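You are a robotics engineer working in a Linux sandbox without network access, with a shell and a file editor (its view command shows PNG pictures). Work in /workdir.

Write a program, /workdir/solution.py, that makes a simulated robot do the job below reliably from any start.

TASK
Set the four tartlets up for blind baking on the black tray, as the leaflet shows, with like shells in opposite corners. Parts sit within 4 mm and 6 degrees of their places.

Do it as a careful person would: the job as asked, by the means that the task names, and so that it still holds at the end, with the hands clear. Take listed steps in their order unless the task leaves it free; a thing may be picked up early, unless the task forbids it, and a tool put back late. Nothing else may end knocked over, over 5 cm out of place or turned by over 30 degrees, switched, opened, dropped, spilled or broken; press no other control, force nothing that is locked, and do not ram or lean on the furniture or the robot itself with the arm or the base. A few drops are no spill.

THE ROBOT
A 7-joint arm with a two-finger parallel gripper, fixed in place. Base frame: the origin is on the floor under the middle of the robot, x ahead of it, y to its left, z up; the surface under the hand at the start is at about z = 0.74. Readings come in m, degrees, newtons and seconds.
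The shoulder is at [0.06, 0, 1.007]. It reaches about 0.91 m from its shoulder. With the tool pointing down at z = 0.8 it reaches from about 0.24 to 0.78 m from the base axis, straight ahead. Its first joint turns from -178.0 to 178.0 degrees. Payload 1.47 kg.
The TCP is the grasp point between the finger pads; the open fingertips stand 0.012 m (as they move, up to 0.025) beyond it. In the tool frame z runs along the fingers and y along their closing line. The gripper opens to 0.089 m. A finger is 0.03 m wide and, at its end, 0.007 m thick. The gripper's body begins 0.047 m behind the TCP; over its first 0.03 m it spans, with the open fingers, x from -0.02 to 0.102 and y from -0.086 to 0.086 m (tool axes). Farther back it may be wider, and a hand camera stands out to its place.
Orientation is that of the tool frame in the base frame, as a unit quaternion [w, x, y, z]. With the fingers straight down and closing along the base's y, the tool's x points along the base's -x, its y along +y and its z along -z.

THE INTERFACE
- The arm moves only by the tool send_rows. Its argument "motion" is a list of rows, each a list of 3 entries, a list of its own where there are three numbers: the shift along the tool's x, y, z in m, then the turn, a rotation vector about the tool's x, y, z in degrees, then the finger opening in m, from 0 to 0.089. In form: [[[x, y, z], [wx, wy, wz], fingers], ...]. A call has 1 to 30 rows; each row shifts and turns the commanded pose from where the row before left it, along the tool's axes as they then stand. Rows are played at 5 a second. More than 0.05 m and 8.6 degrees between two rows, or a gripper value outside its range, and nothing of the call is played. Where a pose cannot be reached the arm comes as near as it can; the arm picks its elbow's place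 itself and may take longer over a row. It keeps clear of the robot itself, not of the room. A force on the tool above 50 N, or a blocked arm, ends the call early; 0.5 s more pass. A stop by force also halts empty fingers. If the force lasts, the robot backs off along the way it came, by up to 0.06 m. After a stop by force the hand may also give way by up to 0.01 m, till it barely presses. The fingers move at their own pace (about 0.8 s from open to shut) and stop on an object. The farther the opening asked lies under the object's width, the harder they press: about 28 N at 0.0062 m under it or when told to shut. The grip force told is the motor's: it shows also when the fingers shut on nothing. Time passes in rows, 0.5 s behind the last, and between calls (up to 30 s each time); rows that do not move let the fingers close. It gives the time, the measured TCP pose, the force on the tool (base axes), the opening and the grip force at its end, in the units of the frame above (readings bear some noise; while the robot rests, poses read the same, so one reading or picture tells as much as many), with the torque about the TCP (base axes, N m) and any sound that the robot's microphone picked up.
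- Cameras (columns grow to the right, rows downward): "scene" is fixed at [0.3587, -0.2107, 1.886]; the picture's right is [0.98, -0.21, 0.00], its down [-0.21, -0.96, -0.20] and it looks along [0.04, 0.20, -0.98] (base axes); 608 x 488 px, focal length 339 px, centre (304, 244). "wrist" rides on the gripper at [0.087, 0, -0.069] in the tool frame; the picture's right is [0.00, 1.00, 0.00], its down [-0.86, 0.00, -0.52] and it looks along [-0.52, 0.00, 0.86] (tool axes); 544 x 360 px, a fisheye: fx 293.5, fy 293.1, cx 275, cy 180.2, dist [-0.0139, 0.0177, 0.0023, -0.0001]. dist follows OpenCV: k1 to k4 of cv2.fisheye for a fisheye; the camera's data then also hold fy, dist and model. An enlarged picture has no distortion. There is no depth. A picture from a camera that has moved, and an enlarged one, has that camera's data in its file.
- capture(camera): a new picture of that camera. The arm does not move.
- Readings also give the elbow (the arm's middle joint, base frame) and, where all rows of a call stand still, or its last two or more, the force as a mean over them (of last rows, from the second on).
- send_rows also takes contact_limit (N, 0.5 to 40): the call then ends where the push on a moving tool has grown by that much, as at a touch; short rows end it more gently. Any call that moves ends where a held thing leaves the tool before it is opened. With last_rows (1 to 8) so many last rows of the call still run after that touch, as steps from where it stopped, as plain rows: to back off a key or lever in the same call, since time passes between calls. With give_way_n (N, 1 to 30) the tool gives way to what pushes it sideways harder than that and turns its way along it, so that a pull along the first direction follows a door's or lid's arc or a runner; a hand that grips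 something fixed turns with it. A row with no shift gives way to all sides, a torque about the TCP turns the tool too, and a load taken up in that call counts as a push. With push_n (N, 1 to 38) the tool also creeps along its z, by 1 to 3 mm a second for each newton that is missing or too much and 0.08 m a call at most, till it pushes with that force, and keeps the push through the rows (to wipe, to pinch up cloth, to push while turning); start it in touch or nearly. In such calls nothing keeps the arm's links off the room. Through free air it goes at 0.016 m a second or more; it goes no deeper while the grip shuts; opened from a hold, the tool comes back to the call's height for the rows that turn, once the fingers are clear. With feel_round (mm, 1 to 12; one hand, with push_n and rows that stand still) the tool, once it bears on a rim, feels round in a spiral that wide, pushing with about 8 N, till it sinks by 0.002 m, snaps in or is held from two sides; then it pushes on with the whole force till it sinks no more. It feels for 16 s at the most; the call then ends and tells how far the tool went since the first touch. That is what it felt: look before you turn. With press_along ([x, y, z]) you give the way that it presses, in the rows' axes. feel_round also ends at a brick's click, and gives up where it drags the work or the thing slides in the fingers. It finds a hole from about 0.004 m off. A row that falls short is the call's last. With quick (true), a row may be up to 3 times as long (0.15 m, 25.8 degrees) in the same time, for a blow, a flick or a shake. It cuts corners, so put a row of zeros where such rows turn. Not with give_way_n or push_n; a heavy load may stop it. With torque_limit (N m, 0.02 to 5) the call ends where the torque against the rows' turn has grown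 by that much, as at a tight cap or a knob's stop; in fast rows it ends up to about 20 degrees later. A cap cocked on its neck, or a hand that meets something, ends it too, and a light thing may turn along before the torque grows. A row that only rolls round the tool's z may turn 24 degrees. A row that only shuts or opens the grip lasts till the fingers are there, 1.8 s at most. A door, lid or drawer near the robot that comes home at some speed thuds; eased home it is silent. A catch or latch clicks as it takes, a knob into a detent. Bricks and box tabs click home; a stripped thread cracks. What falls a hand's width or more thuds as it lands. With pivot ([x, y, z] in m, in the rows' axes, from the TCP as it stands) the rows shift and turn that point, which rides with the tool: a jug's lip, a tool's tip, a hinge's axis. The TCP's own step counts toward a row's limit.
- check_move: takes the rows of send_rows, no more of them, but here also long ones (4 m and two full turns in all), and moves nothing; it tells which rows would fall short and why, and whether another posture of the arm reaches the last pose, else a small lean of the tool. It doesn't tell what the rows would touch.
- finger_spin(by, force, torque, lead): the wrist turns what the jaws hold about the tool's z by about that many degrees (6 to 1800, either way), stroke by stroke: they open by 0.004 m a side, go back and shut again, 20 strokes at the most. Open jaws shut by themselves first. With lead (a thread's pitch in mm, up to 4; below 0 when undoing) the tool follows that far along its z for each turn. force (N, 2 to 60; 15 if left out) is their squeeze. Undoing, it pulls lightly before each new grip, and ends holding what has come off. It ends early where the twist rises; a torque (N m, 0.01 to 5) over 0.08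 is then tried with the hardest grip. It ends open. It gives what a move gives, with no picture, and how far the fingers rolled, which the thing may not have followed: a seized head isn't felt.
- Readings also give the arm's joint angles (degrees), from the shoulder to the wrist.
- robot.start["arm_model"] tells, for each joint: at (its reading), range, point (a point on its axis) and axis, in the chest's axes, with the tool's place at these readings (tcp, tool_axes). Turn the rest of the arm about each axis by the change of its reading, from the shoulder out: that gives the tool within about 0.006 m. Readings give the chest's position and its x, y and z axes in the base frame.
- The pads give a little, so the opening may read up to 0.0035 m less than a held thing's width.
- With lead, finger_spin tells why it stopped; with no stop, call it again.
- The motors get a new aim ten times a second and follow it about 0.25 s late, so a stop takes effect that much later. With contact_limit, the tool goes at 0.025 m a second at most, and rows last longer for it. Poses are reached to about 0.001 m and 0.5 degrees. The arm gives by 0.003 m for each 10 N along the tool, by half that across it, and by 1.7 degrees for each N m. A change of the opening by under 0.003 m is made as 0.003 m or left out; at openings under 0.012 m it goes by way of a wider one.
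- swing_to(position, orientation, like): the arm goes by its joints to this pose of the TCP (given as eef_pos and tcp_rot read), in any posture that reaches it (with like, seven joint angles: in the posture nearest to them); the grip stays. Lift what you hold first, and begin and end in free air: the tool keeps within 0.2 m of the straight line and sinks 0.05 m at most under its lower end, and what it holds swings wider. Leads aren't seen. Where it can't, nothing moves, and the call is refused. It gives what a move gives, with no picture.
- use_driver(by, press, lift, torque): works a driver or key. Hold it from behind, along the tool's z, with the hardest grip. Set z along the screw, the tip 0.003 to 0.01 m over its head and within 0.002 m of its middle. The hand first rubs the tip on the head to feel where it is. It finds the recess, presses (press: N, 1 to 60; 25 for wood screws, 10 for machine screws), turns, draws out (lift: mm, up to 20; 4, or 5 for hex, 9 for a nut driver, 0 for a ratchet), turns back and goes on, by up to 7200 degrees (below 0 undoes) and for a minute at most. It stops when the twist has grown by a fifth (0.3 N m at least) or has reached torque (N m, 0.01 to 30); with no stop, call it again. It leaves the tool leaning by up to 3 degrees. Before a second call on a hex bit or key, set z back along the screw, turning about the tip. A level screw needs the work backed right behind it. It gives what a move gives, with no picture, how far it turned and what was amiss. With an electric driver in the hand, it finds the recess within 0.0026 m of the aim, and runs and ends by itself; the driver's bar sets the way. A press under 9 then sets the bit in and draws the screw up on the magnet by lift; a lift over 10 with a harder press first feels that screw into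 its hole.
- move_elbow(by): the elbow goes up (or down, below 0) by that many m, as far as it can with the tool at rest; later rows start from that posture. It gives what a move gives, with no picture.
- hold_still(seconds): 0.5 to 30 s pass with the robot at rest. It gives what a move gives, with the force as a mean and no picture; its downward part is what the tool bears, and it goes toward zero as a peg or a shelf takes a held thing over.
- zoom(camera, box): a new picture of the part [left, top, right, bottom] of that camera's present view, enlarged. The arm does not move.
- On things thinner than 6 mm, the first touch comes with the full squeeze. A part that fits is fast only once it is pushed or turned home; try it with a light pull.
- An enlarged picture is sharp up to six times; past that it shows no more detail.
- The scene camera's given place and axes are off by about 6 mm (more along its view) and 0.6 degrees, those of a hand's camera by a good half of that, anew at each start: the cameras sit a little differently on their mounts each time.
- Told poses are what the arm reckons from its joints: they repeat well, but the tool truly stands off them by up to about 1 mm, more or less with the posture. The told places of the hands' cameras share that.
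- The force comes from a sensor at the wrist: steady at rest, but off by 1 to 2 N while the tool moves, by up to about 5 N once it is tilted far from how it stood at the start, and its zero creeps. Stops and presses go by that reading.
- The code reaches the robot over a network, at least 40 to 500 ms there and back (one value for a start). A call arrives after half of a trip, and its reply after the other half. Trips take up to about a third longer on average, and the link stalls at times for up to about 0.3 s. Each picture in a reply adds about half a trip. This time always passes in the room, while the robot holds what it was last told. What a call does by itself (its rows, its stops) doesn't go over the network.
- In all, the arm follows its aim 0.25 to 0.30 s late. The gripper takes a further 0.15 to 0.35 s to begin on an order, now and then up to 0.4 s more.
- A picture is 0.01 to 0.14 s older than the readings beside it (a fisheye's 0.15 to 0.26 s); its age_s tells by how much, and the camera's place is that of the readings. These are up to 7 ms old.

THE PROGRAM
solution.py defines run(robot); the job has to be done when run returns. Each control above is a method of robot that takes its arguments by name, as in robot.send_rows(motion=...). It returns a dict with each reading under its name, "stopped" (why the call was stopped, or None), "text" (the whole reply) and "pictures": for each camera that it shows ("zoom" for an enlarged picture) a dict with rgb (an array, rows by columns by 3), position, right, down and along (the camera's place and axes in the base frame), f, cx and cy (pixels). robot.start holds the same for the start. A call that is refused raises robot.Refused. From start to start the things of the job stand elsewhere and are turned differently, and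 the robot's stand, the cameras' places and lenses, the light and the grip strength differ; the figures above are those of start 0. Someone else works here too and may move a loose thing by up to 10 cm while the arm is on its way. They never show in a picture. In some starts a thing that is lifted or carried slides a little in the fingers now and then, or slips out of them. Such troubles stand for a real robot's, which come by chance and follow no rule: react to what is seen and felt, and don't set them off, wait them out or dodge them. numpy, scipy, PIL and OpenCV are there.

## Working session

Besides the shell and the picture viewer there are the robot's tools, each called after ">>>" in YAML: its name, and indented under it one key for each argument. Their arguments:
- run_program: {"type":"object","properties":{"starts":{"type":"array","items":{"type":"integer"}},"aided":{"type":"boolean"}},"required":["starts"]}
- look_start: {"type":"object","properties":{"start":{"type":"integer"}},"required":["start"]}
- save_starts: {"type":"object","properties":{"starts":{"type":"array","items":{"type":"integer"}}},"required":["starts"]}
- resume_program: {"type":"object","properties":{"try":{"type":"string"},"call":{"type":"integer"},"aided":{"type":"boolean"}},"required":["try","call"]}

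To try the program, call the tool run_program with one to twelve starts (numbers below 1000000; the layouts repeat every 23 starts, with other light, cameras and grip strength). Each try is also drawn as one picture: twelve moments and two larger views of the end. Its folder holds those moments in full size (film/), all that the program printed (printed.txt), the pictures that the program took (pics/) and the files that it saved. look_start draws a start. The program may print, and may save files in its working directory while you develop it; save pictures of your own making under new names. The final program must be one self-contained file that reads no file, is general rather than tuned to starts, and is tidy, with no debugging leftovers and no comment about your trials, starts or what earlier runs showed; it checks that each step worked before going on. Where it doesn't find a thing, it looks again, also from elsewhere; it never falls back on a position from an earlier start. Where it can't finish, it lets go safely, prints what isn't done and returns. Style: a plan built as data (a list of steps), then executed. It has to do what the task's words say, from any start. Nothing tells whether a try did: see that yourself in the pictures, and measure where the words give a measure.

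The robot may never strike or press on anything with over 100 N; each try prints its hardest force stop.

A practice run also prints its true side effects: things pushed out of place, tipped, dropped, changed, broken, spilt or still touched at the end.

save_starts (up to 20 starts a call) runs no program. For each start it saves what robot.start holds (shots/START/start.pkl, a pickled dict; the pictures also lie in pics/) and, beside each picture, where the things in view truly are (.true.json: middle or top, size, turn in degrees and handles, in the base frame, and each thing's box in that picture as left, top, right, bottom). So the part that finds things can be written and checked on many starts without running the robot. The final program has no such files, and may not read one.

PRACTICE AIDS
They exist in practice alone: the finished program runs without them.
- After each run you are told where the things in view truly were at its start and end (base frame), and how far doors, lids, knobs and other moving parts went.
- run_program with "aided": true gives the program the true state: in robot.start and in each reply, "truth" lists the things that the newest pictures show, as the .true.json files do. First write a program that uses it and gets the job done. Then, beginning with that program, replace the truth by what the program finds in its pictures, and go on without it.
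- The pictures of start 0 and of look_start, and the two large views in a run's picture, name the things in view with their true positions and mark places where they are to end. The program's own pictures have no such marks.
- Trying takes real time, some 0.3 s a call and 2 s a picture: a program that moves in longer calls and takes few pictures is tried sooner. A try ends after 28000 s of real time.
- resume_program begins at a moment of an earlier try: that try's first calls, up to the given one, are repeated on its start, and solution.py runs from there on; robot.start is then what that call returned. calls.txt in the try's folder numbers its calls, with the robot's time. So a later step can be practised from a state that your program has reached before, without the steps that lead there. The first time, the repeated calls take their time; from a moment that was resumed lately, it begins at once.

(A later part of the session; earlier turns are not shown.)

```bash
cd /workdir && cat src/b_sight.py
```

```text
# ------------------------------------------------------------------------------------- pictures

WOOD_OVER_GREY = np.array([0.18, 0.30])     # log(R/G) and log(G/B) of the table less those of grey
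CHROMA_AXES = np.array([[0.18, 0.30], [0.30, -0.18]]) / (WOOD_OVER_GREY @ WOOD_OVER_GREY)


def log_colours(rgb, blur):
    logs = np.log(cv2.GaussianBlur(rgb.astype(np.float32), (0, 0), blur) + 4)
    return np.dstack([logs[..., 0] - logs[..., 1], logs[..., 1] - logs[..., 2], logs[..., 1]])


def sample(image, pixels):
    return cv2.remap(image, pixels[..., 0].astype(np.float32), pixels[..., 1].astype(np.float32),
                     cv2.INTER_LINEAR, borderMode=cv2.BORDER_REPLICATE)


class Lens:
    """What is learnt about a camera: how it sits on its mount, and how it renders the wood."""

    def __init__(self, pictures):
        self.mount = np.zeros(6)
        colours = np.vstack([log_colours(p["rgb"], 1.5)[::3, ::3].reshape(-1, 3) for p in pictures])
        chroma = colours[colours[:, 2] > 3.8, :2]
        self.wood = WOOD_OVER_GREY
        for width in (0.16, 0.12, 0.08, 0.06):
            self.wood = np.median(chroma[np.linalg.norm(chroma - self.wood, axis=1) < width], axis=0)


class View:
    """A picture as warmth (grey 0, wood 1), redness (wood 0) and brightness (log, wood 0)."""

    def __init__(self, picture, lens, tool=None, opening=None):
        self.picture, self.lens, self.tool, self.opening = picture, lens, tool, opening
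        self.told_axes = np.array([picture["right"], picture["down"], picture["along"]], float).T
        self.height, self.width = picture["rgb"].shape[:2]
        colours = log_colours(picture["rgb"], 1.0)
        chroma = (colours[..., :2] - self.lens.wood) @ CHROMA_AXES.T + [1, 0]
        wood = (abs(chroma[..., 0] - 1) < 0.2) & (abs(chroma[..., 1]) < 0.06)
        level = np.median(colours[wood, 2]) if wood.mean() > 0.03 else np.percentile(colours[..., 2], 70)
        self.tones = np.dstack([chroma, colours[..., 2] - level]).astype(np.float32)

    @property
    def eye(self):
        return self.picture["position"] + self.told_axes @ self.lens.mount[:3]

    @property
    def axes(self):
        return self.told_axes @ Rotation.from_rotvec(self.lens.mount[3:]).as_matrix()

    def pixels(self, points):
        picture, rays = self.picture, (points - self.eye) @ self.axes
        if picture.get("model") == "fisheye":
            across = np.maximum(np.hypot(rays[..., 0], rays[..., 1]), 1e-9)
            angle = np.arctan2(across, rays[..., 2])
            scale = angle * np.polyval([*picture["dist"][::-1], 1], np.minimum(angle, 1.3) ** 2) / across
        else:
            scale = 1 / np.maximum(rays[..., 2], 1e-6)
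        focal = [picture["f"], picture.get("fy", picture["f"])]
        return rays[..., :2] * scale[..., None] * focal + [picture["cx"] - 0.5, picture["cy"] - 0.5]

    def shows(self, points, margin=0.002):
        """Which points lie in the picture and are not hidden by the hand."""
        pixels = self.pixels(points)
        shown = np.all((pixels > 3) & (pixels < [self.width - 4, self.height - 4]), axis=-1)
        if self.tool is None:
            return shown
        eye = (self.eye - self.tool.at) @ self.tool.axes
        rays = (points - self.eye) @ self.tool.axes
        for x in (0.016, 0.008, 0.0, -0.008, -0.016):
            share = (x - eye[0]) / np.minimum(rays[..., 0], -1e-6)
            aside = abs(eye[1] + share * rays[..., 1]) - self.opening / 2
            back = fingertip(self.opening) - (eye[2] + share * rays[..., 2])
            finger = (back > -margin) & (aside > -margin) & (aside < 0.008 + margin + 0.45 * back)
            shown &= ~((share < 1.05) & (finger | (back > 0.045)))
        return shown


def ramp(values, zero, one):
    return np.clip((values - zero) / (one - zero), 0, 1)


COLOURS = {
    "wood": lambda w, r, b: ramp(abs(w - 1), 0.35, 0.2) * ramp(abs(r), 0.14, 0.07),
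    "gold": lambda w, r, b: ramp(w, 1.2, 1.5) * ramp(r, 0.2, 0.1),
    "cream": lambda w, r, b: ramp(r, -0.05, -0.11) * ramp(abs(w - 0.9), 0.5, 0.35) * ramp(b, -0.9, -0.6),
    "brown": lambda w, r, b: ramp(r, 0.2, 0.35) * ramp(w, 0.1, 0.35) * ramp(b, -0.5, -0.8),
    "blue": lambda w, r, b: ramp(w, -0.25, -0.6) * ramp(r, 0.05, 0.15),
    "grey": lambda w, r, b: ramp(abs(w), 0.55, 0.35) * ramp(b, -0.55, -0.35),
    "black": lambda w, r, b: ramp(abs(w), 0.65, 0.4) * ramp(b, -0.3, -0.5),
    "white": lambda w, r, b: ramp(abs(w), 0.55, 0.35) * ramp(b, -0.1, 0.15),
    "rail": lambda w, r, b: ramp(abs(w - 1), 0.25, 0.45) + ramp(r, 0.08, 0.16) * ramp(abs(w - 1), 0.45, 0.25),
}


class Chart:
    """A map of the table from above, merged from views; the steepest view of a spot counts most."""

    def __init__(self, views, centre, reach, cell, height=0.012):
        steps = np.arange(-reach, reach, cell)
        x, y = np.meshgrid(centre[0] + steps, centre[1] + steps)
        self.cell, self.points = cell, np.dstack([x, y, np.full_like(x, TABLE + height)])
        total, weights = 0.0, 0.0
        for view in views:
            rays = view.eye - self.points
            weight = view.shows(self.points, 0.004) * (rays[..., 2] / np.linalg.norm(rays, axis=2)) ** 24
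            total = total + weight[..., None] * sample(view.tones, view.pixels(self.points))
            weights = weights + weight
        self.seen = (weights > 1e-8).astype(np.float32)
        self.tones = total / np.maximum(weights, 1e-12)[..., None]
        self.masks = {}

    def mask(self, colour):
        if colour not in self.masks:
            self.masks[colour] = (COLOURS[colour](*self.tones.transpose(2, 0, 1)) * self.seen).astype(np.float32)
        return self.masks[colour]

    def share(self, colour, region, reach, yaw=0.0):
        """For each cell, the share of the region round it that has the colour, as far as it is seen."""
        steps = np.arange(-int(reach / self.cell), int(reach / self.cell) + 1) * self.cell
        kernel = region(*(np.dstack(np.meshgrid(steps, steps)) @ turn(yaw)[:2, :2]).transpose(2, 0, 1))
        kernel = kernel.astype(np.float32) / kernel.sum()
        hits, seen = (cv2.filter2D(image, -1, kernel, borderType=cv2.BORDER_CONSTANT)
                      for image in (self.mask(colour), self.seen))
        return hits / np.maximum(seen, 0.7)

    def rounds(self, kind, least=0.4):
        """The round things of a kind, the likeliest first."""
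        def band(inner, outer):
            return lambda x, y: (np.hypot(x, y) >= inner) & (np.hypot(x, y) <= outer)
        radius = kind.radius
        body = band(0.6 * radius if kind is TIN else 0.0, 0.95 * radius)
        score = (self.share(kind.colour, body, radius)
                 - 1.5 * self.share(kind.colour, band(radius + 0.005, radius + 0.011), radius + 0.011))
        found = []
        while score.max() > least and len(found) < 12:
            point = self.points[np.unravel_index(score.argmax(), score.shape)]
            found.append(Thing(kind, np.array([point[0], point[1], TABLE])))
            found[-1].score = float(score.max())
            score[np.linalg.norm(self.points - point, axis=2) < 1.8 * radius] = 0
        return found

    def best(self, kind, least=0.5):
        """The likeliest pose of one of the large things, or None."""
        reach, period, regions = PATTERNS[kind]

        def at_yaw(yaw):
            score = np.prod([self.share(colour, region, reach, yaw) for colour, region in regions], axis=0)
            cell = np.unravel_index(score.argmax(), score.shape)
            return score[cell], yaw, self.points[cell]
        yaw = max(map(at_yaw, np.arange(0, period, 6.0)), key=lambda hit: hit[0])[1]
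        score, yaw, point = max(map(at_yaw, yaw + np.arange(-4, 5.0)), key=lambda hit: hit[0])
        thing = Thing(kind, np.array([point[0], point[1], TABLE]), turn(yaw))
        thing.score = float(score)
        return thing if score > least else None


def box(size, grown=0.0):
    return lambda x, y: (abs(x) <= size[0] / 2 + grown) & (abs(y) <= size[1] / 2 + grown)


def border(size, inner, outer):
    return lambda x, y: box(size, outer)(x, y) & ~box(size, inner)(x, y)


def in_holes(x, y):
    return np.hypot(abs(x) - HOLE_OFFSET[0], abs(y) - HOLE_OFFSET[1]) < HOLE_RADIUS


PATTERNS = {    # reach, period of yaw, and the regions that must have certain colours
    TRAY: (0.16, 180, (("black", border(TRAY_SIZE, -0.02, 0.0)), ("wood", border(TRAY_SIZE, 0.002, 0.014)))),
    FRAME: (0.15, 180, (("grey", lambda x, y: box(FRAME_SIZE)(x, y) & ~in_holes(x, y)),
                        ("wood", lambda x, y: in_holes(x, y) | border(FRAME_SIZE, 0.002, 0.01)(x, y)))),
    RAIL: (0.17, 180, (("rail", box(RAIL_SIZE)),
                       ("wood", lambda x, y: (abs(x) < 0.16) & (abs(y - 0.03) < 0.007)),
                       ("wood", lambda x, y: (abs(x) < 0.16) & (abs(y + 0.03) < 0.007)))),
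    LEAFLET: (0.26, 360, (("white", lambda x, y: (abs(y) < 0.21) & (x > 0) & (x < 0.012)),
                          ("wood", lambda x, y: (abs(y) < 0.21) & (x < 0) & (x > -0.02)),
                          ("wood", lambda x, y: (abs(abs(y) - 0.235) < 0.015) & (abs(x) < 0.02)))),
}


# ------------------------------------------------------------------------------ fitting outlines

LEVEL_SHIFTS = np.eye(6)[:2]
LEVEL_MOVES = np.eye(6)[[0, 1, 5]]


class Edges:
    """Edge strength along short lines across the outline of a thing, as a view shows it."""

    STEP = 0.5

    def __init__(self, view, thing, reach, hidden=None):
        points, normals = thing.outline(view.eye)
        keep = view.shows(thing.point(points))
        if hidden is not None:
            keep &= ~hidden(thing.point(points))
        self.view, self.share_shown = view, keep.mean()
        if keep.sum() < 12:
            raise Trouble(f"the {thing.kind.name} is out of sight")
        self.points, normals = points[keep], normals[keep]
        self.start = view.pixels(thing.point(self.points))
        along = view.pixels(thing.point(self.points + 1e-4 * np.cross(UP, normals))) - self.start
        along /= np.linalg.norm(along, axis=1, keepdims=True)
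        self.across = np.c_[along[:, 1], -along[:, 0]]
        outward = view.pixels(thing.point(self.points + 1e-4 * normals)) - self.start
        self.across *= np.sign(np.sum(self.across * outward, axis=1))[:, None]
        self.scale = view.picture["f"] / np.linalg.norm(thing.at - view.eye)
        count = int(max(reach * self.scale, 2.0) / self.STEP)
        self.offsets = np.arange(-count, count + 1) * self.STEP
        lines = self.start[:, None] + self.across[:, None] * self.offsets[:, None]
        tone = view.tones @ np.float32(thing.kind.contrast)
        gap = max(1.0, 0.0003 * self.scale) * self.across[:, None]
        self.strength = np.mean([sample(tone, lines - gap + side * along[:, None])
                                 - sample(tone, lines + gap + side * along[:, None]) for side in (-2, 0, 2)], axis=0)

    def shifts(self, thing):
        """How far, in pixels, each point has gone along its line when the thing is at this pose."""
        return np.sum((self.view.pixels(thing.point(self.points)) - self.start) * self.across, axis=1)

    def support(self, shifts):
        """How well edges bear out each row of shifts, from 0 to 1."""
        soft = cv2.GaussianBlur(np.tanh(np.maximum(self.strength, 0) / 0.4), (0, 0),
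                                sigmaX=max(0.0004 * self.scale / self.STEP, 1), sigmaY=0.5)
        columns = np.clip(np.rint((shifts - self.offsets[0]) / self.STEP).astype(int), 0, len(self.offsets) - 1)
        return soft[np.arange(len(self.points)), columns].mean(axis=-1)

    def peaks(self):
        """Where the edge lies on each line, and whether there is a clear one."""
        rows, best = np.arange(len(self.points)), self.strength.argmax(axis=1)
        inner = np.clip(best, 1, len(self.offsets) - 2)
        before, peak, after = (self.strength[rows, inner + k] for k in (-1, 0, 1))
        nudge = 0.5 * (before - after) / np.minimum(before - 2 * peak + after, -1e-6)
        return self.offsets[inner] + self.STEP * np.clip(nudge, -1, 1), (best == inner) & (peak > 0.08)


def align(view, thing, freedoms, spans, hidden=None):
    """The pose, on a grid of the given spans along the freedoms, that the edges bear out best."""
    edges = Edges(view, thing, 0.012, hidden)
    slopes = np.array([edges.shifts(thing.moved(1e-4 * freedom)) / 1e-4 for freedom in freedoms])
    count = 25 if len(freedoms) < 3 else 15
    grid = np.array(list(product(*(np.linspace(-span, span, count) for span in spans))))
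    return thing.moved(grid[edges.support(grid @ slopes).argmax()] @ freedoms)


def refine(view, thing, freedoms, hidden=None):
    """The pose that fits the nearest edges, and the share of the outline that they confirm."""
    for reach in (0.002, 0.0013, 0.0013):
        edges = Edges(view, thing, reach, hidden)
        offsets, clear = edges.peaks()
        slopes = np.array([edges.shifts(thing.moved(1e-4 * freedom)) / 1e-4 for freedom in freedoms]).T
        slack, change = max(0.0005 * edges.scale, 0.7), np.zeros(len(freedoms))
        for _ in range(8):
            weighted = slopes.T * clear / (1 + ((slopes @ change - offsets) / slack) ** 2)
            change = np.linalg.solve(weighted @ slopes + 100 * np.eye(len(freedoms)), weighted @ offsets)
        thing = thing.moved(change @ freedoms)
    return thing, float(np.mean(clear & (abs(slopes @ change - offsets) < 1.6 * slack)))
```

```bash
cd /workdir && cat src/c_hand.py src/d_job.py
```

```text
# ------------------------------------------------------------------------------------- the hand

SHOULDER = np.array([0.06, 0.0, 1.007])
ARM_LENGTH, WRIST_LENGTH, WRIST_OFFSET = 0.6488, 0.247, 0.076
WIDE = 0.088


@dataclass(frozen=True)
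class Pose:
    """A pose of the TCP with a level closing line. The camera's side faces yaw; the fingers lean that way."""
    at: np.ndarray
    yaw: float
    lean: float = 0.0

    @property
    def axes(self):
        return turn(self.yaw) @ np.diag([1.0, -1.0, -1.0]) @ turn(self.lean, (0, 1, 0))

    @property
    def twist(self):
        """The yaw as the last joint sees it."""
        return wrap(self.yaw - bearing(self.at - SHOULDER))

    def shifted(self, shift):
        return replace(self, at=self.at + shift)

    def backed(self, distance):
        return self.shifted(-distance * self.axes[:, 2])

    def towards(self, goal, share):
        at = self.at + share * (goal.at - self.at)
        swing = wrap(bearing(goal.at - SHOULDER) - bearing(self.at - SHOULDER)) + goal.twist - self.twist
        return Pose(at, self.yaw + share * swing, self.lean + share * (goal.lean - self.lean))

    def spare_reach(self):
        fingers = self.axes[:, 2]
        wrist = self.at - WRIST_LENGTH * fingers - SHOULDER
        along = wrist @ fingers
        return ARM_LENGTH - np.hypot(along, np.linalg.norm(wrist - along * fingers) - WRIST_OFFSET)

    def clearance(self, points, opening):
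        """The least distance from the hand to the points."""
        tip, half = fingertip(opening), opening / 2
        boxes = np.array([
            [(-0.015, half, tip - 0.02), (0.015, half + 0.008, tip)],
            [(-0.016, half, -0.047), (0.016, half + 0.02, tip - 0.02)],
            [(-0.02, 0.0, -0.047), (0.02, 0.075, -0.03)],
            [(-0.02, 0.0, -0.077), (0.102, 0.086, -0.047)],
            [(-0.04, 0.0, -0.15), (0.12, 0.086, -0.077)],
            [(-0.06, 0.0, -0.31), (0.06, 0.07, -0.15)]])
        local = (points - self.at) @ self.axes
        local[:, 1] = abs(local[:, 1])
        gaps = np.maximum(boxes[:, None, 0] - local, local - boxes[:, None, 1])
        return float(np.min(np.linalg.norm(np.maximum(gaps, 0), axis=2) + np.minimum(gaps.max(axis=2), 0)))


class Hand:
    """Moves the tool between poses and takes its pictures."""

    def __init__(self, robot):
        self.robot, self.reading, self.asked = robot, robot.start, WIDE
        self.lens = None

    @property
    def tool(self):
        w, x, y, z = self.reading["tcp_rot"]
        return Thing(None, np.array(self.reading["eef_pos"], float), Rotation.from_quat([x, y, z, w]).as_matrix())

    @property
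    def pose(self):
        tool = self.tool
        yaw = bearing(tool.axes[:, 1]) + 90
        outward = turn(yaw)[:, 0]
        return Pose(tool.at, yaw, float(np.degrees(np.arctan2(tool.axes[:, 2] @ outward, -tool.axes[2, 2]))))

    @property
    def opening(self):
        return self.reading["opening"]

    @property
    def gripping(self):
        return self.reading["gripper_force"] > 3 and self.opening > self.asked + 0.0005 and self.opening > 0.001

    def send(self, rows, **options):
        """Plays the rows; gives why they were stopped, if they were."""
        for first in range(0, len(rows), 30):
            self.reading = self.robot.send_rows(motion=rows[first:first + 30], **options)
            if self.reading["stopped"]:
                return self.reading["stopped"]
        return None

    def rows(self, path, pace):
        """Rows through the poses of the path, each leg eased in and out, and a last one to settle."""
        tool, start = self.tool, self.pose
        at, axes, rows = tool.at, tool.axes, []
        for goal in path:
            angle = np.hypot(start.towards(goal, 1).yaw - start.yaw, goal.lean - start.lean)
            count = int(np.ceil(1.3 * max(np.linalg.norm(goal.at - start.at) / pace, angle / 7.5, 0.1)))
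            speeds = np.minimum(np.minimum(np.arange(count), np.arange(count)[::-1]) + 1, max(count / 4, 1))
            for share in np.cumsum(speeds) / speeds.sum():
                pose = start.towards(goal, share)
                spin = Rotation.from_matrix(axes.T @ pose.axes).as_rotvec(degrees=True)
                rows.append([((pose.at - at) @ axes).tolist(), spin.tolist(), self.asked])
                at, axes = pose.at, pose.axes
            start = goal
        return rows + [[[0, 0, 0], [0, 0, 0], self.asked]]

    def move(self, *path, opening=None, pace=0.04):
        if opening is not None:
            self.asked = float(opening)
        stopped = self.send(self.rows(path, pace))
        if stopped or np.linalg.norm(self.tool.at - path[-1].at) > 0.004:
            raise Trouble(f"the hand did not arrive: {stopped or 'out of reach'}")

    def settle(self, goal):
        """Moves to a pose close by, to within the arm's finest step."""
        for _ in range(3):
            self.move(goal, pace=0.02)
            if np.linalg.norm(self.tool.at - goal.at) < 0.0005:
                break

    def feel(self, goal, force=4.0, pace=0.004):
        """Moves slowly until something is touched; gives whether it was."""
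        return self.send(self.rows([goal], pace), contact_limit=force) is not None

    def swing(self, goal):
        """Goes to a pose high over the table by the joints, into the upright posture of the arm."""
        x, y, z, w = Rotation.from_matrix(goal.axes).as_quat().tolist()
        like = [bearing(goal.at - SHOULDER), 0, 0, 120, 0, 60 - goal.lean, -goal.twist]
        self.reading = self.robot.swing_to(position=goal.at.tolist(), orientation=[w, x, y, z], like=like)
        self.send([[[0, 0, 0], [0, 0, 0], self.asked]])

    def fingers(self, opening):
        self.asked = float(opening)
        self.send([[[0, 0, 0], [0, 0, 0], self.asked]])

    def capture(self):
        return self.robot.capture(camera="wrist")["pictures"]["wrist"], self.tool, self.opening

    def look(self):
        picture, tool, opening = self.capture()
        return View(picture, self.lens, tool, opening)

    def look_at(self, *spheres):
        """An enlarged view that takes in the spheres, each a middle and a radius."""
        start = self.robot.start
        wrist, first = start["pictures"]["wrist"], Hand(self.robot).tool
        axes = self.tool.axes @ first.axes.T @ np.array([wrist["right"], wrist["down"], wrist["along"]]).T
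        eye, corners = self.tool.point(first.local(wrist["position"])), []
        for middle, radius in spheres:
            ray = (middle - eye) @ axes
            across = max(np.hypot(ray[0], ray[1]), 1e-9)
            pixel = ray[:2] / across * np.arctan2(across, ray[2]) * wrist["f"] + [wrist["cx"], wrist["cy"]]
            half = max(wrist["f"] * radius / np.linalg.norm(ray), 46)
            corners += [pixel - half, pixel + half]
        size = wrist["rgb"].shape[1::-1]
        low, high = np.clip(np.min(corners, axis=0), 0, size), np.clip(np.max(corners, axis=0), 0, size)
        if min(high - low) < 40:
            return self.look()
        picture = self.robot.zoom(camera="wrist", box=[int(v) for v in (*low, *high)])["pictures"]["zoom"]
        return View(picture, self.lens, self.tool, self.opening)


# -------------------------------------------------------------------------------------- the job

HOLE = Kind("hole", "black", HOLE_RADIUS, 0.0, (ring(HOLE_RADIUS, 0.0)), None, (0, 0, -1))
ROUND_MOVES = np.eye(6)[:5]
HOVER = 0.06
CARRY = 0.055


def obstacle_points(thing):
    kind = thing.kind
    if kind is LEAFLET:
        rise, across = np.meshgrid(np.linspace(0, 1, 20), np.linspace(-0.5, 0.5, 28) * LEAFLET_WIDTH)
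        face = np.dstack([rise * LEAFLET_DEPTH, across, rise * LEAFLET_HEIGHT]).reshape(-1, 3)
        return thing.point(face)
    if kind is RAIL:
        loops = [rectangle(RAIL_SIZE, RAIL_HEIGHT, 40, 0)]
    elif kind is TRAY:
        loops = [rectangle(TRAY_SIZE, TRAY_HEIGHT, 24, 0)]
    elif kind is FRAME:
        loops = [rectangle(FRAME_SIZE, FRAME_PLATE, 24, 0), ring(0.011, kind.height, count=8)]
    elif kind is WEIGHT:
        loops = [ring(kind.radius, 0.012, count=16), ring(0.009, kind.height, count=8)]
    else:
        loops = [ring(kind.radius, kind.height, count=20)]
    return thing.point(joined(loops)[0])


def grasp_pose(thing, yaw, lean):
    kind = thing.kind
    room = {WEIGHT: 0.015, FRAME: 0.022, BOTTOM: 0.012}.get(kind, 0.0155)
    bite = min(kind.bite, (room - 0.015 * abs(np.sin(np.radians(lean)))) / np.cos(np.radians(lean)))
    return Pose(thing.point(UP * kind.grip_height), yaw, lean).backed(fingertip(kind.grip_width) - bite)


def approach_opening(kind):
    return kind.grip_width + (0.02 if kind in (FRAME, WEIGHT) else 0.012)


class Job:
    def __init__(self, robot):
        self.hand = Hand(robot)
        self.loose, self.fixtures, self.tray, self.placed = [], [], None, {}

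    def obstacles(self, but=None):
        things = self.loose + self.fixtures + [self.tray] + list(self.placed.values())
        return np.vstack([obstacle_points(thing) for thing in things if thing is not but])

    def survey(self):
        hand, shots = self.hand, []
        headings = [-45, -10, 25, 60, 95]
        for heading in headings:
            hand.swing(Pose(SHOULDER + turn(heading) @ [0.5, 0, 0.113], heading, 35))
            shots.append(hand.capture())
        hand.lens = hand.lens or Lens([shot[0] for shot in shots])
        self.overview = [View(picture, hand.lens, tool, opening) for picture, tool, opening in shots]
        self.take_stock()
        hand.swing(Pose(SHOULDER + turn(bearing(self.tray.at - SHOULDER)) @ [0.45, 0, -0.05], bearing(self.tray.at - SHOULDER)))

    def take_stock(self):
        fine, coarse = (Chart(self.overview, (0.35, 0.15), 0.78, cell) for cell in (0.0025, 0.005))
        self.tray, frame, rail, leaflet = (coarse.best(kind) for kind in (TRAY, FRAME, RAIL, LEAFLET))
        self.fixtures, self.loose = [rail, leaflet], [frame]
        for kind, count in zip(ROUND_KINDS, (4, 4, 2, 2, 4)):
            self.loose += fine.rounds(kind, 0.6)[:count]
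        for thing in self.loose:
            if thing.kind is BOTTOM:
                thing.at[2] += RAIL_HEIGHT

    def travel(self, goal, opening=None, pace=0.04):
        start = self.hand.pose
        height = max(min(start.at[2], goal.at[2]), TABLE + 0.085)
        path = [pose.shifted(UP * (height - pose.at[2])) for pose in (start, goal) if pose.at[2] < height - 0.002]
        self.hand.move(*path, goal, opening=opening, pace=pace)

    def fit_round(self, view, thing, freedoms=LEVEL_SHIFTS, span=0.006):
        thing = align(view, thing, LEVEL_SHIFTS, (span, span))
        return refine(view, thing, freedoms)

    def calibrate(self):
        hand = self.hand
        disc = min((t for t in self.loose if t.kind is BOTTOM), key=lambda t: abs(apart(t.at, SHOULDER) - 0.45))
        heading, fits = bearing(disc.at - SHOULDER), []
        for twist, height, aside in ((0, 0.15, 0.08), (-85, 0.15, 0), (-85, 0.05, 0), (0, 0.05, 0), (85, 0.05, 0), (85, 0.15, 0)):
            pose = Pose(disc.at + UP * height, heading + twist)
            hand.move(pose.shifted(aside * pose.axes[:, 1]), opening=WIDE)
            view = hand.look_at((disc.at, 0.045))
            found = Chart([view], disc.at, 0.05, 0.001, disc.at[2] - TABLE).rounds(BOTTOM)[0]
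            found.at[2] = disc.at[2]
            found, quality = self.fit_round(view, found, ROUND_MOVES)
            fits.append((view, view.pixels(found.point(BOTTOM.top[0][::10]))))

        def misfit(values):
            hand.lens.mount = values[:6]
            top = Thing(BOTTOM, np.array([*values[6:], disc.at[2]]))
            errors = []
            for view, pixels in fits:
                scale = view.picture["f"] / np.linalg.norm(top.at - view.eye)
                errors.append((view.pixels(top.point(BOTTOM.top[0][::10])) - pixels).ravel() / scale / 0.001)
            return np.r_[np.concatenate(errors), values[:3] / 0.004, values[3:6] / 0.007]
        result = least_squares(misfit, np.r_[np.zeros(6), disc.at[:2]], x_scale=1e-3)
        note("calibrated", result.x * 1000, np.sqrt(np.mean(misfit(result.x)[:-6] ** 2)))
        self.take_stock()

    def choose_grasp(self, thing, also=lambda pose: 0.0):
        points, heading = self.obstacles(thing), bearing(thing.at - SHOULDER)
        points = points[np.linalg.norm(points - thing.at, axis=1) < 0.4]
        opening, options = approach_opening(thing.kind), []
        for twist in range(-130, 131, 10):
            for lean in range(0, 54, 3):
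                pose = grasp_pose(thing, heading + twist, lean)
                way = [pose, pose.backed(0.02), pose.backed(HOVER), pose.shifted(UP * 0.03)]
                if min(p.spare_reach() for p in way) > 0.006:
                    gap = min(p.clearance(points, opening) for p in way)
                    options.append((abs(twist) / 30 + lean / 3 + 1500 * max(0.009 - gap, 0) + also(pose), gap, pose))
                    break
        cost, gap, pose = min(options, key=lambda option: option[0])
        note("grasp", thing.kind.name, pose.twist, pose.lean, gap)
        return pose

    def pick(self, thing, also=lambda pose: 0.0):
        hand, kind = self.hand, thing.kind
        grasp = self.choose_grasp(thing, also)
        if kind is FRAME:
            self.travel(grasp.backed(HOVER), WIDE)
            view = hand.look()
            found = align(view, thing, LEVEL_MOVES, (0.007, 0.007, 0.05))
            found, quality = refine(view, found, LEVEL_MOVES)
        else:
            self.travel(grasp.backed(HOVER), approach_opening(kind))
            view = hand.look_at((thing.at + UP * 0.01, 0.05))
            found, quality = self.fit_round(view, thing)
        grasp = grasp_pose(found, grasp.yaw, grasp.lean)
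        hand.move(grasp.backed(kind.height - kind.grip_height + kind.bite + 0.006), opening=approach_opening(kind), pace=0.02)
        if hand.feel(grasp):
            raise Trouble("touched")
        if kind is not FRAME:
            self.fit_round(hand.look_at((found.at + UP * 0.01, 0.04)), found)
        hand.fingers(kind.grip_width - 0.007)
        self.loose.remove(thing)
        tool = hand.tool
        held = Thing(kind, tool.local(found.at), tool.axes.T @ found.axes)
        hand.move(hand.pose.shifted(UP * 0.03), pace=0.015)
        return held

    def in_world(self, held):
        tool = self.hand.tool
        return Thing(held.kind, tool.point(held.at), tool.axes @ held.axes)

    def carrying(self, thing, foot, yaw):
        """The pose that brings the held thing upright to the foot point."""
        tool, pose = self.hand.tool, self.hand.pose
        axis = thing.axes[:, 2] @ tool.axes
        goal = Pose(foot, yaw, float(np.degrees(np.arctan2(axis[0], -axis[2]))))
        return goal.shifted(-goal.axes @ tool.local(thing.at))

    def measure_tray(self):
        heading, fits = bearing(self.tray.at - SHOULDER), []
        for twist in (-60, 60):
            pose = Pose(self.tray.at + UP * 0.17, heading + twist)
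            self.travel(pose.shifted(0.03 * pose.axes[:, 0]), WIDE)
            view = self.hand.look_at((self.tray.at, 0.15))
            fits.append(refine(view, align(view, self.tray, LEVEL_MOVES, (0.007, 0.007, 0.05)), LEVEL_MOVES)[0])
        self.tray = Thing(TRAY, np.mean([f.at for f in fits], axis=0), turn(fits[0].yaw + wrap(fits[1].yaw - fits[0].yaw) / 2))

    def set_frame(self):
        hand = self.hand
        self.measure_tray()
        frame = next(t for t in self.loose if t.kind is FRAME)
        swing = wrap(self.tray.yaw - frame.yaw, 180)
        held = self.pick(frame, lambda pose: abs(wrap(pose.yaw + swing - bearing(self.tray.at - SHOULDER))) / 25)
        yaw = hand.pose.yaw + swing
        self.travel(self.carrying(self.in_world(held), self.tray.at + UP * CARRY, yaw), pace=0.03)
        view = hand.look()
        frame, quality = refine(view, align(view, self.in_world(held), LEVEL_MOVES, (0.004, 0.004, 0.05)), np.eye(6))
        goal = self.carrying(frame, self.tray.at + UP * TRAY_FLOOR, hand.pose.yaw + wrap(self.tray.yaw - frame.yaw, 180))
        hand.settle(goal.shifted(UP * 0.02))
        touched = hand.feel(goal.shifted(UP * -0.005))
        note("touch", touched, (hand.tool.at - goal.at) * 1000)
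        hand.fingers(0.04)
        hand.move(hand.pose.shifted(UP * 0.12), opening=0.04)
        hand.fingers(WIDE)
        view = hand.look()
        frame = Thing(FRAME, self.tray.at + UP * TRAY_FLOOR, self.tray.axes)
        frame, quality = refine(view, align(view, frame, LEVEL_MOVES, (0.004, 0.004, 0.05)), np.eye(6))
        self.placed["frame"] = frame
        self.sockets = {c: Thing(HOLE, frame.point([*(HOLE_OFFSET * c), FRAME_PLATE])) for c in CORNERS}

    def set_round(self, kind, corner):
        hand, socket = self.hand, self.sockets[corner]
        thing = min((t for t in self.loose if t.kind is kind), key=lambda t: apart(t.at, SHOULDER))
        held = self.pick(thing)
        yaw = bearing(socket.at - SHOULDER) + np.clip(hand.pose.twist, -30, 30)
        seat = np.array([*socket.at[:2], TABLE + kind.seat])
        viewing = self.carrying(self.in_world(held), np.array([*seat[:2], TABLE + CARRY + 0.015]), yaw).shifted(-0.025 * turn(yaw)[:, 0])
        self.travel(viewing, pace=0.03)
        thing = self.in_world(held)
        view = hand.look_at((thing.at + UP * 0.01, 0.04), (socket.at + UP * 0.01, 0.045))
        thing, quality = self.fit_round(view, thing, ROUND_MOVES, 0.003)
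        note("held", hand.tool.local(thing.at) * 1000, held.at * 1000)
        socket, quality = self.fit_round(view, socket, span=0.004)
        seat = np.array([*socket.at[:2], TABLE + kind.seat])
        goal = self.carrying(thing, seat, yaw)
        hand.settle(goal.shifted(UP * 0.027))
        touched = hand.feel(goal.shifted(UP * -0.003), 3)
        note("touch", touched, (hand.tool.at - goal.at) * 1000)
        if touched and hand.tool.at[2] > goal.at[2] + 0.002:
            hand.move(hand.pose.shifted(UP * 0.001))
        hand.fingers(kind.grip_width + 0.006)
        hand.move(goal.shifted(UP * 0.04), viewing.shifted(0.015 * turn(yaw)[:, 0]))
        view = hand.look_at((seat + UP * 0.01, 0.045))
        thing, quality = self.fit_round(view, Thing(kind, seat), ROUND_MOVES, 0.003)
        self.placed[kind, corner] = thing
        if kind in (TIN, PLAIN, COCOA):
            self.sockets[corner] = self.fit_round(view, Thing(kind, seat), span=0.003)[0]


def run(robot):
    job = Job(robot)
    job.survey()
    job.calibrate()
    job.set_frame()
    for kinds in ([TIN] * 4, [BOTTOM] * 4, [COCOA, PLAIN] * 2, [WEIGHT] * 4):
        for kind, corner in zip(kinds, CORNERS):
            job.set_round(kind, corner)
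```

```bash
cd /workdir && ls runs/007_start1 runs/007_start1/film && head -60 runs/007_start1/trace.txt | cut -c1-220
```

```text
runs/007_start1:
calls.txt
film
film.png
pics
printed.txt
solution.py
trace.txt
views.pkl

runs/007_start1/film:
00_0s.png
01_32s.png
02_67s.png
03_89s.png
04_115s.png
05_145s.png
06_181s.png
07_230s.png
08_289s.png
09_361s.png
10_447s.png
11_550s.png
1 survey swing_to 0  t3.4 p[0.4136, -0.3534, 1.1201] F[0.0, -0.5, -0.3] o0.0889 g0.1 q[-43, -20, -1, 126, -1, 38, 0]  
2 swing send_rows 1 {} t4.4 p[0.4134, -0.3535, 1.1203] F[0.0, -0.4, -0.5] o0.0889 g0.0 q[-43, -20, -1, 126, -1, 38, 0]  
3 capture
4 survey swing_to 0  t6.6 p[0.5527, -0.0864, 1.1194] F[0.0, -0.5, -0.1] o0.0889 g0.1 q[-9, -20, 0, 126, 0, 38, 0]  
5 swing send_rows 1 {} t7.7 p[0.5522, -0.0871, 1.1205] F[0.1, -0.3, -0.3] o0.0889 g0.1 q[-9, -20, 0, 126, 0, 39, 0]  
6 capture
7 survey swing_to 0  t10.7 p[0.5138, 0.2105, 1.12] F[0.0, -0.3, -0.3] o0.0889 g0.1 q[24, -20, 0, 127, 0, 38, 0]  
8 swing send_rows 1 {} t12.6 p[0.5129, 0.2109, 1.1199] F[-0.3, -0.1, -0.2] o0.0889 g0.1 q[24, -20, 0, 127, 0, 38, 0]  
9 capture
10 survey swing_to 0  t15.7 p[0.3104, 0.4332, 1.1193] F[0.0, -0.1, 0.0] o0.0889 g0.1 q[58, -20, 1, 126, 0, 38, 0]  
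11 swing send_rows 1 {} t17.5 p[0.3104, 0.4332, 1.1195] F[0.0, 0.0, -0.1] o0.0889 g0.1 q[58, -20, 1, 126, 0, 38, 0]  
12 capture
13 survey swing_to 0  t20.5 p[0.018, 0.498, 1.1204] F[-0.3, -0.1, -0.2] o0.0889 g0.0 q[91, -20, 2, 127, 1, 38, -1]  
14 swing send_rows 1 {} t22.4 p[0.0162, 0.4976, 1.1204] F[-0.3, -0.2, 0.3] o0.0889 g0.1 q[91, -20, 2, 127, 1, 38, 0]  
15 capture
   # view 0
   # view 1
   # view 2
   # view 3
   # view 4
16 survey swing_to 0  t31.7 p[0.5043, 0.0695, 0.9572] F[0.0, 0.2, 0.2] o0.0889 g0.1 q[13, -3, -4, 122, 0, 61, 0]  
17 swing send_rows 1 {} t33.6 p[0.505, 0.0692, 0.9569] F[-0.1, 0.1, 0.2] o0.0889 g0.1 q[13, -2, -4, 122, 0, 61, 0]  
18 move send_rows 16 {} t37.7 p[0.3494, -0.3303, 0.9043] F[0.1, -0.2, -0.1] o0.0889 g0.0 q[-19, -1, -29, 129, 0, 52, -10]  
19 zoom
   # view 5
   # fit 5 loose bottom 5 [ 0.403  -0.27    0.7566] yaw -0.0 tilt 1.3 q 1.00
20 move send_rows 16 {} t42.3 p[0.4, -0.2673, 0.9043] F[-0.2, -0.4, 0.1] o0.0889 g0.0 q[-16, -2, -21, 130, -1, 51, 86]  
21 zoom
   # view 6
   # fit 6 loose bottom 5 [ 0.397  -0.2675  0.7569] yaw -0.0 tilt 1.6 q 1.00
22 move send_rows 5 {} t44.7 p[0.3998, -0.2679, 0.8035] F[0.4, -0.2, 0.3] o0.0889 g0.1 q[-17, 9, -20, 136, 6, 35, 80]  
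23 zoom
   # view 7
   # fit 7 loose bottom 5 [ 0.3975 -0.2673  0.7571] yaw -0.0 tilt 1.2 q 1.00
24 move send_rows 16 {} t49.3 p[0.4007, -0.2674, 0.8034] F[0.1, 0.1, 0.2] o0.0889 g0.1 q[-25, 9, -12, 136, 3, 34, -3]  
25 zoom
   # view 8
   # fit 8 loose bottom 5 [ 0.4032 -0.2691  0.757 ] yaw 0.0 tilt 1.1 q 1.00
26 move send_rows 16 {} t53.9 p[0.4002, -0.2673, 0.8034] F[-0.1, -0.3, 0.2] o0.0889 g0.0 q[-33, 9, -4, 136, 1, 34, -85]  
27 zoom
   # view 9
   # fit 9 loose bottom 5 [ 0.405  -0.2642  0.7568] yaw 0.0 tilt 0.6 q 1.00
28 move send_rows 5 {} t56.3 p[0.3987, -0.268, 0.9045] F[0.1, -0.1, -0.3] o0.0889 g0.1 q[-33, -2, -5, 131, 0, 51, -85]  
29 zoom
   # view 10
   # fit 10 loose bottom 5 [ 0.4058 -0.2639  0.7565] yaw -0.0 tilt 0.7 q 1.00
   # calibrated [  -1.3196    1.045     4.615    -4.5214   -4.4354   -1.9065  401.2373
 -265.3575] 0.1701
30 move send_rows 19 {} t66.6 p[0.5904, 0.0566, 0.9073] F[-0.1, -0.2, 0.1] o0.0889 g0.0 q[-6, 16, 13, 107, -4, 57, 60]  
31 zoom
   # view 11
   # fit 11 tray 3 [0.5718 0.0809 0.74  ] yaw 90.1 tilt 0.0 q 1.00
32 move send_rows 22 {} t72.4 p[0.5809, 0.1078, 0.9104] F[0.2, 0.3, -0.1] o0.0889 g0.0 q[-17, 17, 31, 107, -10, 58, -49]  
33 zoom
   # view 12
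   # fit 12 tray 3 [0.572  0.0824 0.74  ] yaw 90.1 tilt 0.0 q 1.00
   # grasp frame 30.0 0 0.133
34 move send_rows 10 {} t75.9 p[0.6203, 0.3648, 0.8434] F[-0.4, -0.2, 0.1] o0.0889 g0.0 q[16, 50, 26, 67, -22, 66, -19]  
35 capture
   # view 13
```

```bash
cd /workdir && cat runs/007_start1/printed.txt; grep -n "shell" runs/007_start1/trace.txt | head -50; cat shots/1/pics/000_scene.true.json | head -c 5000
```

```text
314:   # grasp cocoa shell 0.0 0 0.0441
318:   # fit 48 cocoa shell 2 [ 0.5207 -0.1888  0.74  ] yaw 0.0 tilt 0.0 q 1.00
323:   # fit 49 cocoa shell 2 [ 0.5203 -0.1887  0.74  ] yaw 0.0 tilt 0.0 q 1.00
329:   # fit 50 cocoa shell 5 [0.5078 0.1269 0.8072] yaw 38.3 tilt 4.8 q 0.82
340:   # fit 51 cocoa shell 5 [0.5398 0.1347 0.7496] yaw -0.1 tilt 4.1 q 0.98
341:   # fit 51 cocoa shell 2 [0.5402 0.1351 0.7466] yaw 0.0 tilt 0.0 q 0.72
342:   # grasp plain shell 0.0 0 0.0408
346:   # fit 52 plain shell 2 [0.3965 0.0082 0.74  ] yaw 0.0 tilt 0.0 q 0.97
351:   # fit 53 plain shell 2 [0.3963 0.0081 0.74  ] yaw 0.0 tilt 0.0 q 0.88
357:   # fit 54 plain shell 5 [0.5025 0.028  0.8035] yaw 2.3 tilt 6.9 q 0.89
368:   # fit 55 plain shell 5 [0.5388 0.0308 0.7464] yaw 0.0 tilt 2.3 q 0.75
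369:   # fit 55 plain shell 2 [0.5393 0.0307 0.7466] yaw 0.0 tilt 0.0 q 0.71
370:   # grasp cocoa shell 0.0 0 0.0293
374:   # fit 56 cocoa shell 2 [ 0.4958 -0.3148  0.74  ] yaw 0.0 tilt 0.0 q 1.00
379:   # fit 57 cocoa shell 2 [ 0.4954 -0.3145  0.74  ] yaw 0.0 tilt 0.0 q 1.00
385:   # fit 58 cocoa shell 5 [0.5904 0.0298 0.8097] yaw 39.3 tilt 0.7 q 0.91
398:   # fit 59 cocoa shell 5 [0.623  0.0303 0.7498] yaw -0.0 tilt 2.4 q 0.93
399:   # fit 59 cocoa shell 2 [0.6211 0.0305 0.7466] yaw 0.0 tilt 0.0 q 0.63
400:   # grasp plain shell 0.0 0 0.038
404:   # fit 60 plain shell 2 [ 0.6331 -0.2513  0.74  ] yaw 0.0 tilt 0.0 q 0.98
409:   # fit 61 plain shell 2 [ 0.6332 -0.2514  0.74  ] yaw 0.0 tilt 0.0 q 0.91
415:   # fit 62 plain shell 5 [0.594  0.1269 0.81  ] yaw 36.9 tilt 2.5 q 0.85
428:   # fit 63 plain shell 5 [0.6151 0.1329 0.739 ] yaw -0.2 tilt 11.9 q 0.98
429:   # fit 63 plain shell 2 [0.6215 0.1352 0.7466] yaw 0.0 tilt 0.0 q 0.70
447:   # fit 66 cocoa shell 2 [0.5401 0.1349 0.7466] yaw 0.0 tilt 0.0 q 0.61
476:   # fit 70 plain shell 2 [0.5417 0.0308 0.7466] yaw 0.0 tilt 0.0 q 0.74
503:   # fit 74 cocoa shell 2 [0.6224 0.0303 0.7466] yaw 0.0 tilt 0.0 q 0.57
532:   # fit 78 plain shell 2 [0.6215 0.1334 0.7466] yaw 0.0 tilt 0.0 q 0.69
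{"time_s": 0.0, "things": [{"name": "baking tray", "centre": [0.571, 0.082, 0.749], "size": [0.206, 0.176, 0.018], "yaw": -90.0, "tilt": 0, "foot_top_z": [0.74, 0.758], "box": [250, 151, 348, 240]}, {"name": "tin frame", "centre": [0.62, 0.368, 0.76], "size": [0.197, 0.167, 0.04], "yaw": 146.0, "tilt": 0, "foot_top_z": [0.74, 0.78], "box": [155, 189, 231, 267]}, {"name": "fluted tin", "centre": [0.394, 0.364, 0.749], "size": [0.058, 0.058, 0.018], "yaw": 133.0, "tilt": 0, "foot_top_z": [0.74, 0.758], "box": [219, 291, 242, 314]}, {"name": "fluted tin", "centre": [0.409, 0.237, 0.749], "size": [0.058, 0.058, 0.018], "yaw": -50.0, "tilt": 0, "foot_top_z": [0.74, 0.758], "box": [262, 262, 285, 285]}, {"name": "fluted tin", "centre": [0.405, 0.525, 0.749], "size": [0.058, 0.058, 0.018], "yaw": 142.0, "tilt": 0, "foot_top_z": [0.74, 0.758], "box": [157, 317, 181, 341]}, {"name": "fluted tin", "centre": [0.419, 0.111, 0.749], "size": [0.058, 0.058, 0.018], "yaw": 150.0, "tilt": 0, "foot_top_z": [0.74, 0.758], "box": [305, 236, 327, 258]}, {"name": "loose bottom", "centre": [0.373, -0.115, 0.755], "size": [0.044, 0.044, 0.002], "yaw": -79.0, "tilt": 0, "foot_top_z": [0.754, 0.756], "box": [393, 215, 410, 231]}, {"name": "loose bottom", "centre": [0.388, -0.19, 0.755], "size": [0.044, 0.044, 0.002], "yaw": -79.0, "tilt": 0, "foot_top_z": [0.754, 0.756], "box": [414, 198, 431, 214]}, {"name": "loose bottom", "centre": [0.402, -0.265, 0.755], "size": [0.044, 0.044, 0.002], "yaw": -79.0, "tilt": 0, "foot_top_z": [0.754, 0.756], "box": [436, 181, 452, 197]}, {"name": "loose bottom", "centre": [0.416, -0.339, 0.755], "size": [0.044, 0.044, 0.002], "yaw": -79.0, "tilt": 0, "foot_top_z": [0.754, 0.756], "box": [456, 165, 473, 180]}, {"name": "plain tartlet shell", "centre": [0.397, 0.008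, 0.749], "size": [0.052, 0.052, 0.018], "yaw": 143.0, "tilt": 0, "foot_top_z": [0.74, 0.758], "box": [345, 227, 365, 247]}, {"name": "cocoa tartlet shell", "centre": [0.521, -0.188, 0.749], "size": [0.052, 0.052, 0.018], "yaw": 171.0, "tilt": 0, "foot_top_z": [0.74, 0.758], "box": [387, 156, 406, 175]}, {"name": "cocoa tartlet shell", "centre": [0.496, -0.314, 0.749], "size": [0.052, 0.052, 0.018], "yaw": -99.0, "tilt": 0, "foot_top_z": [0.74, 0.758], "box": [431, 144, 450, 162]}, {"name": "plain tartlet shell", "centre": [0.633, -0.251, 0.749], "size": [0.052, 0.052, 0.018], "yaw": 85.0, "tilt": 0, "foot_top_z": [0.74, 0.758], "box": [385, 114, 404, 133]}, {"name": "pie weight", "centre": [0.477, -0.098, 0.757], "size": [0.041, 0.041, 0.034], "yaw": 78.0, "tilt": 0, "foot_top_z": [0.74, 0.774], "box": [367, 187, 383, 201]}, {"name": "pie weight", "centre": [0.621, -0.135, 0.757], "size": [0.041, 0.041, 0.034], "yaw": 35.0, "tilt": 0, "foot_top_z": [0.74, 0.774], "box": [353, 138, 368, 152]}]}
```

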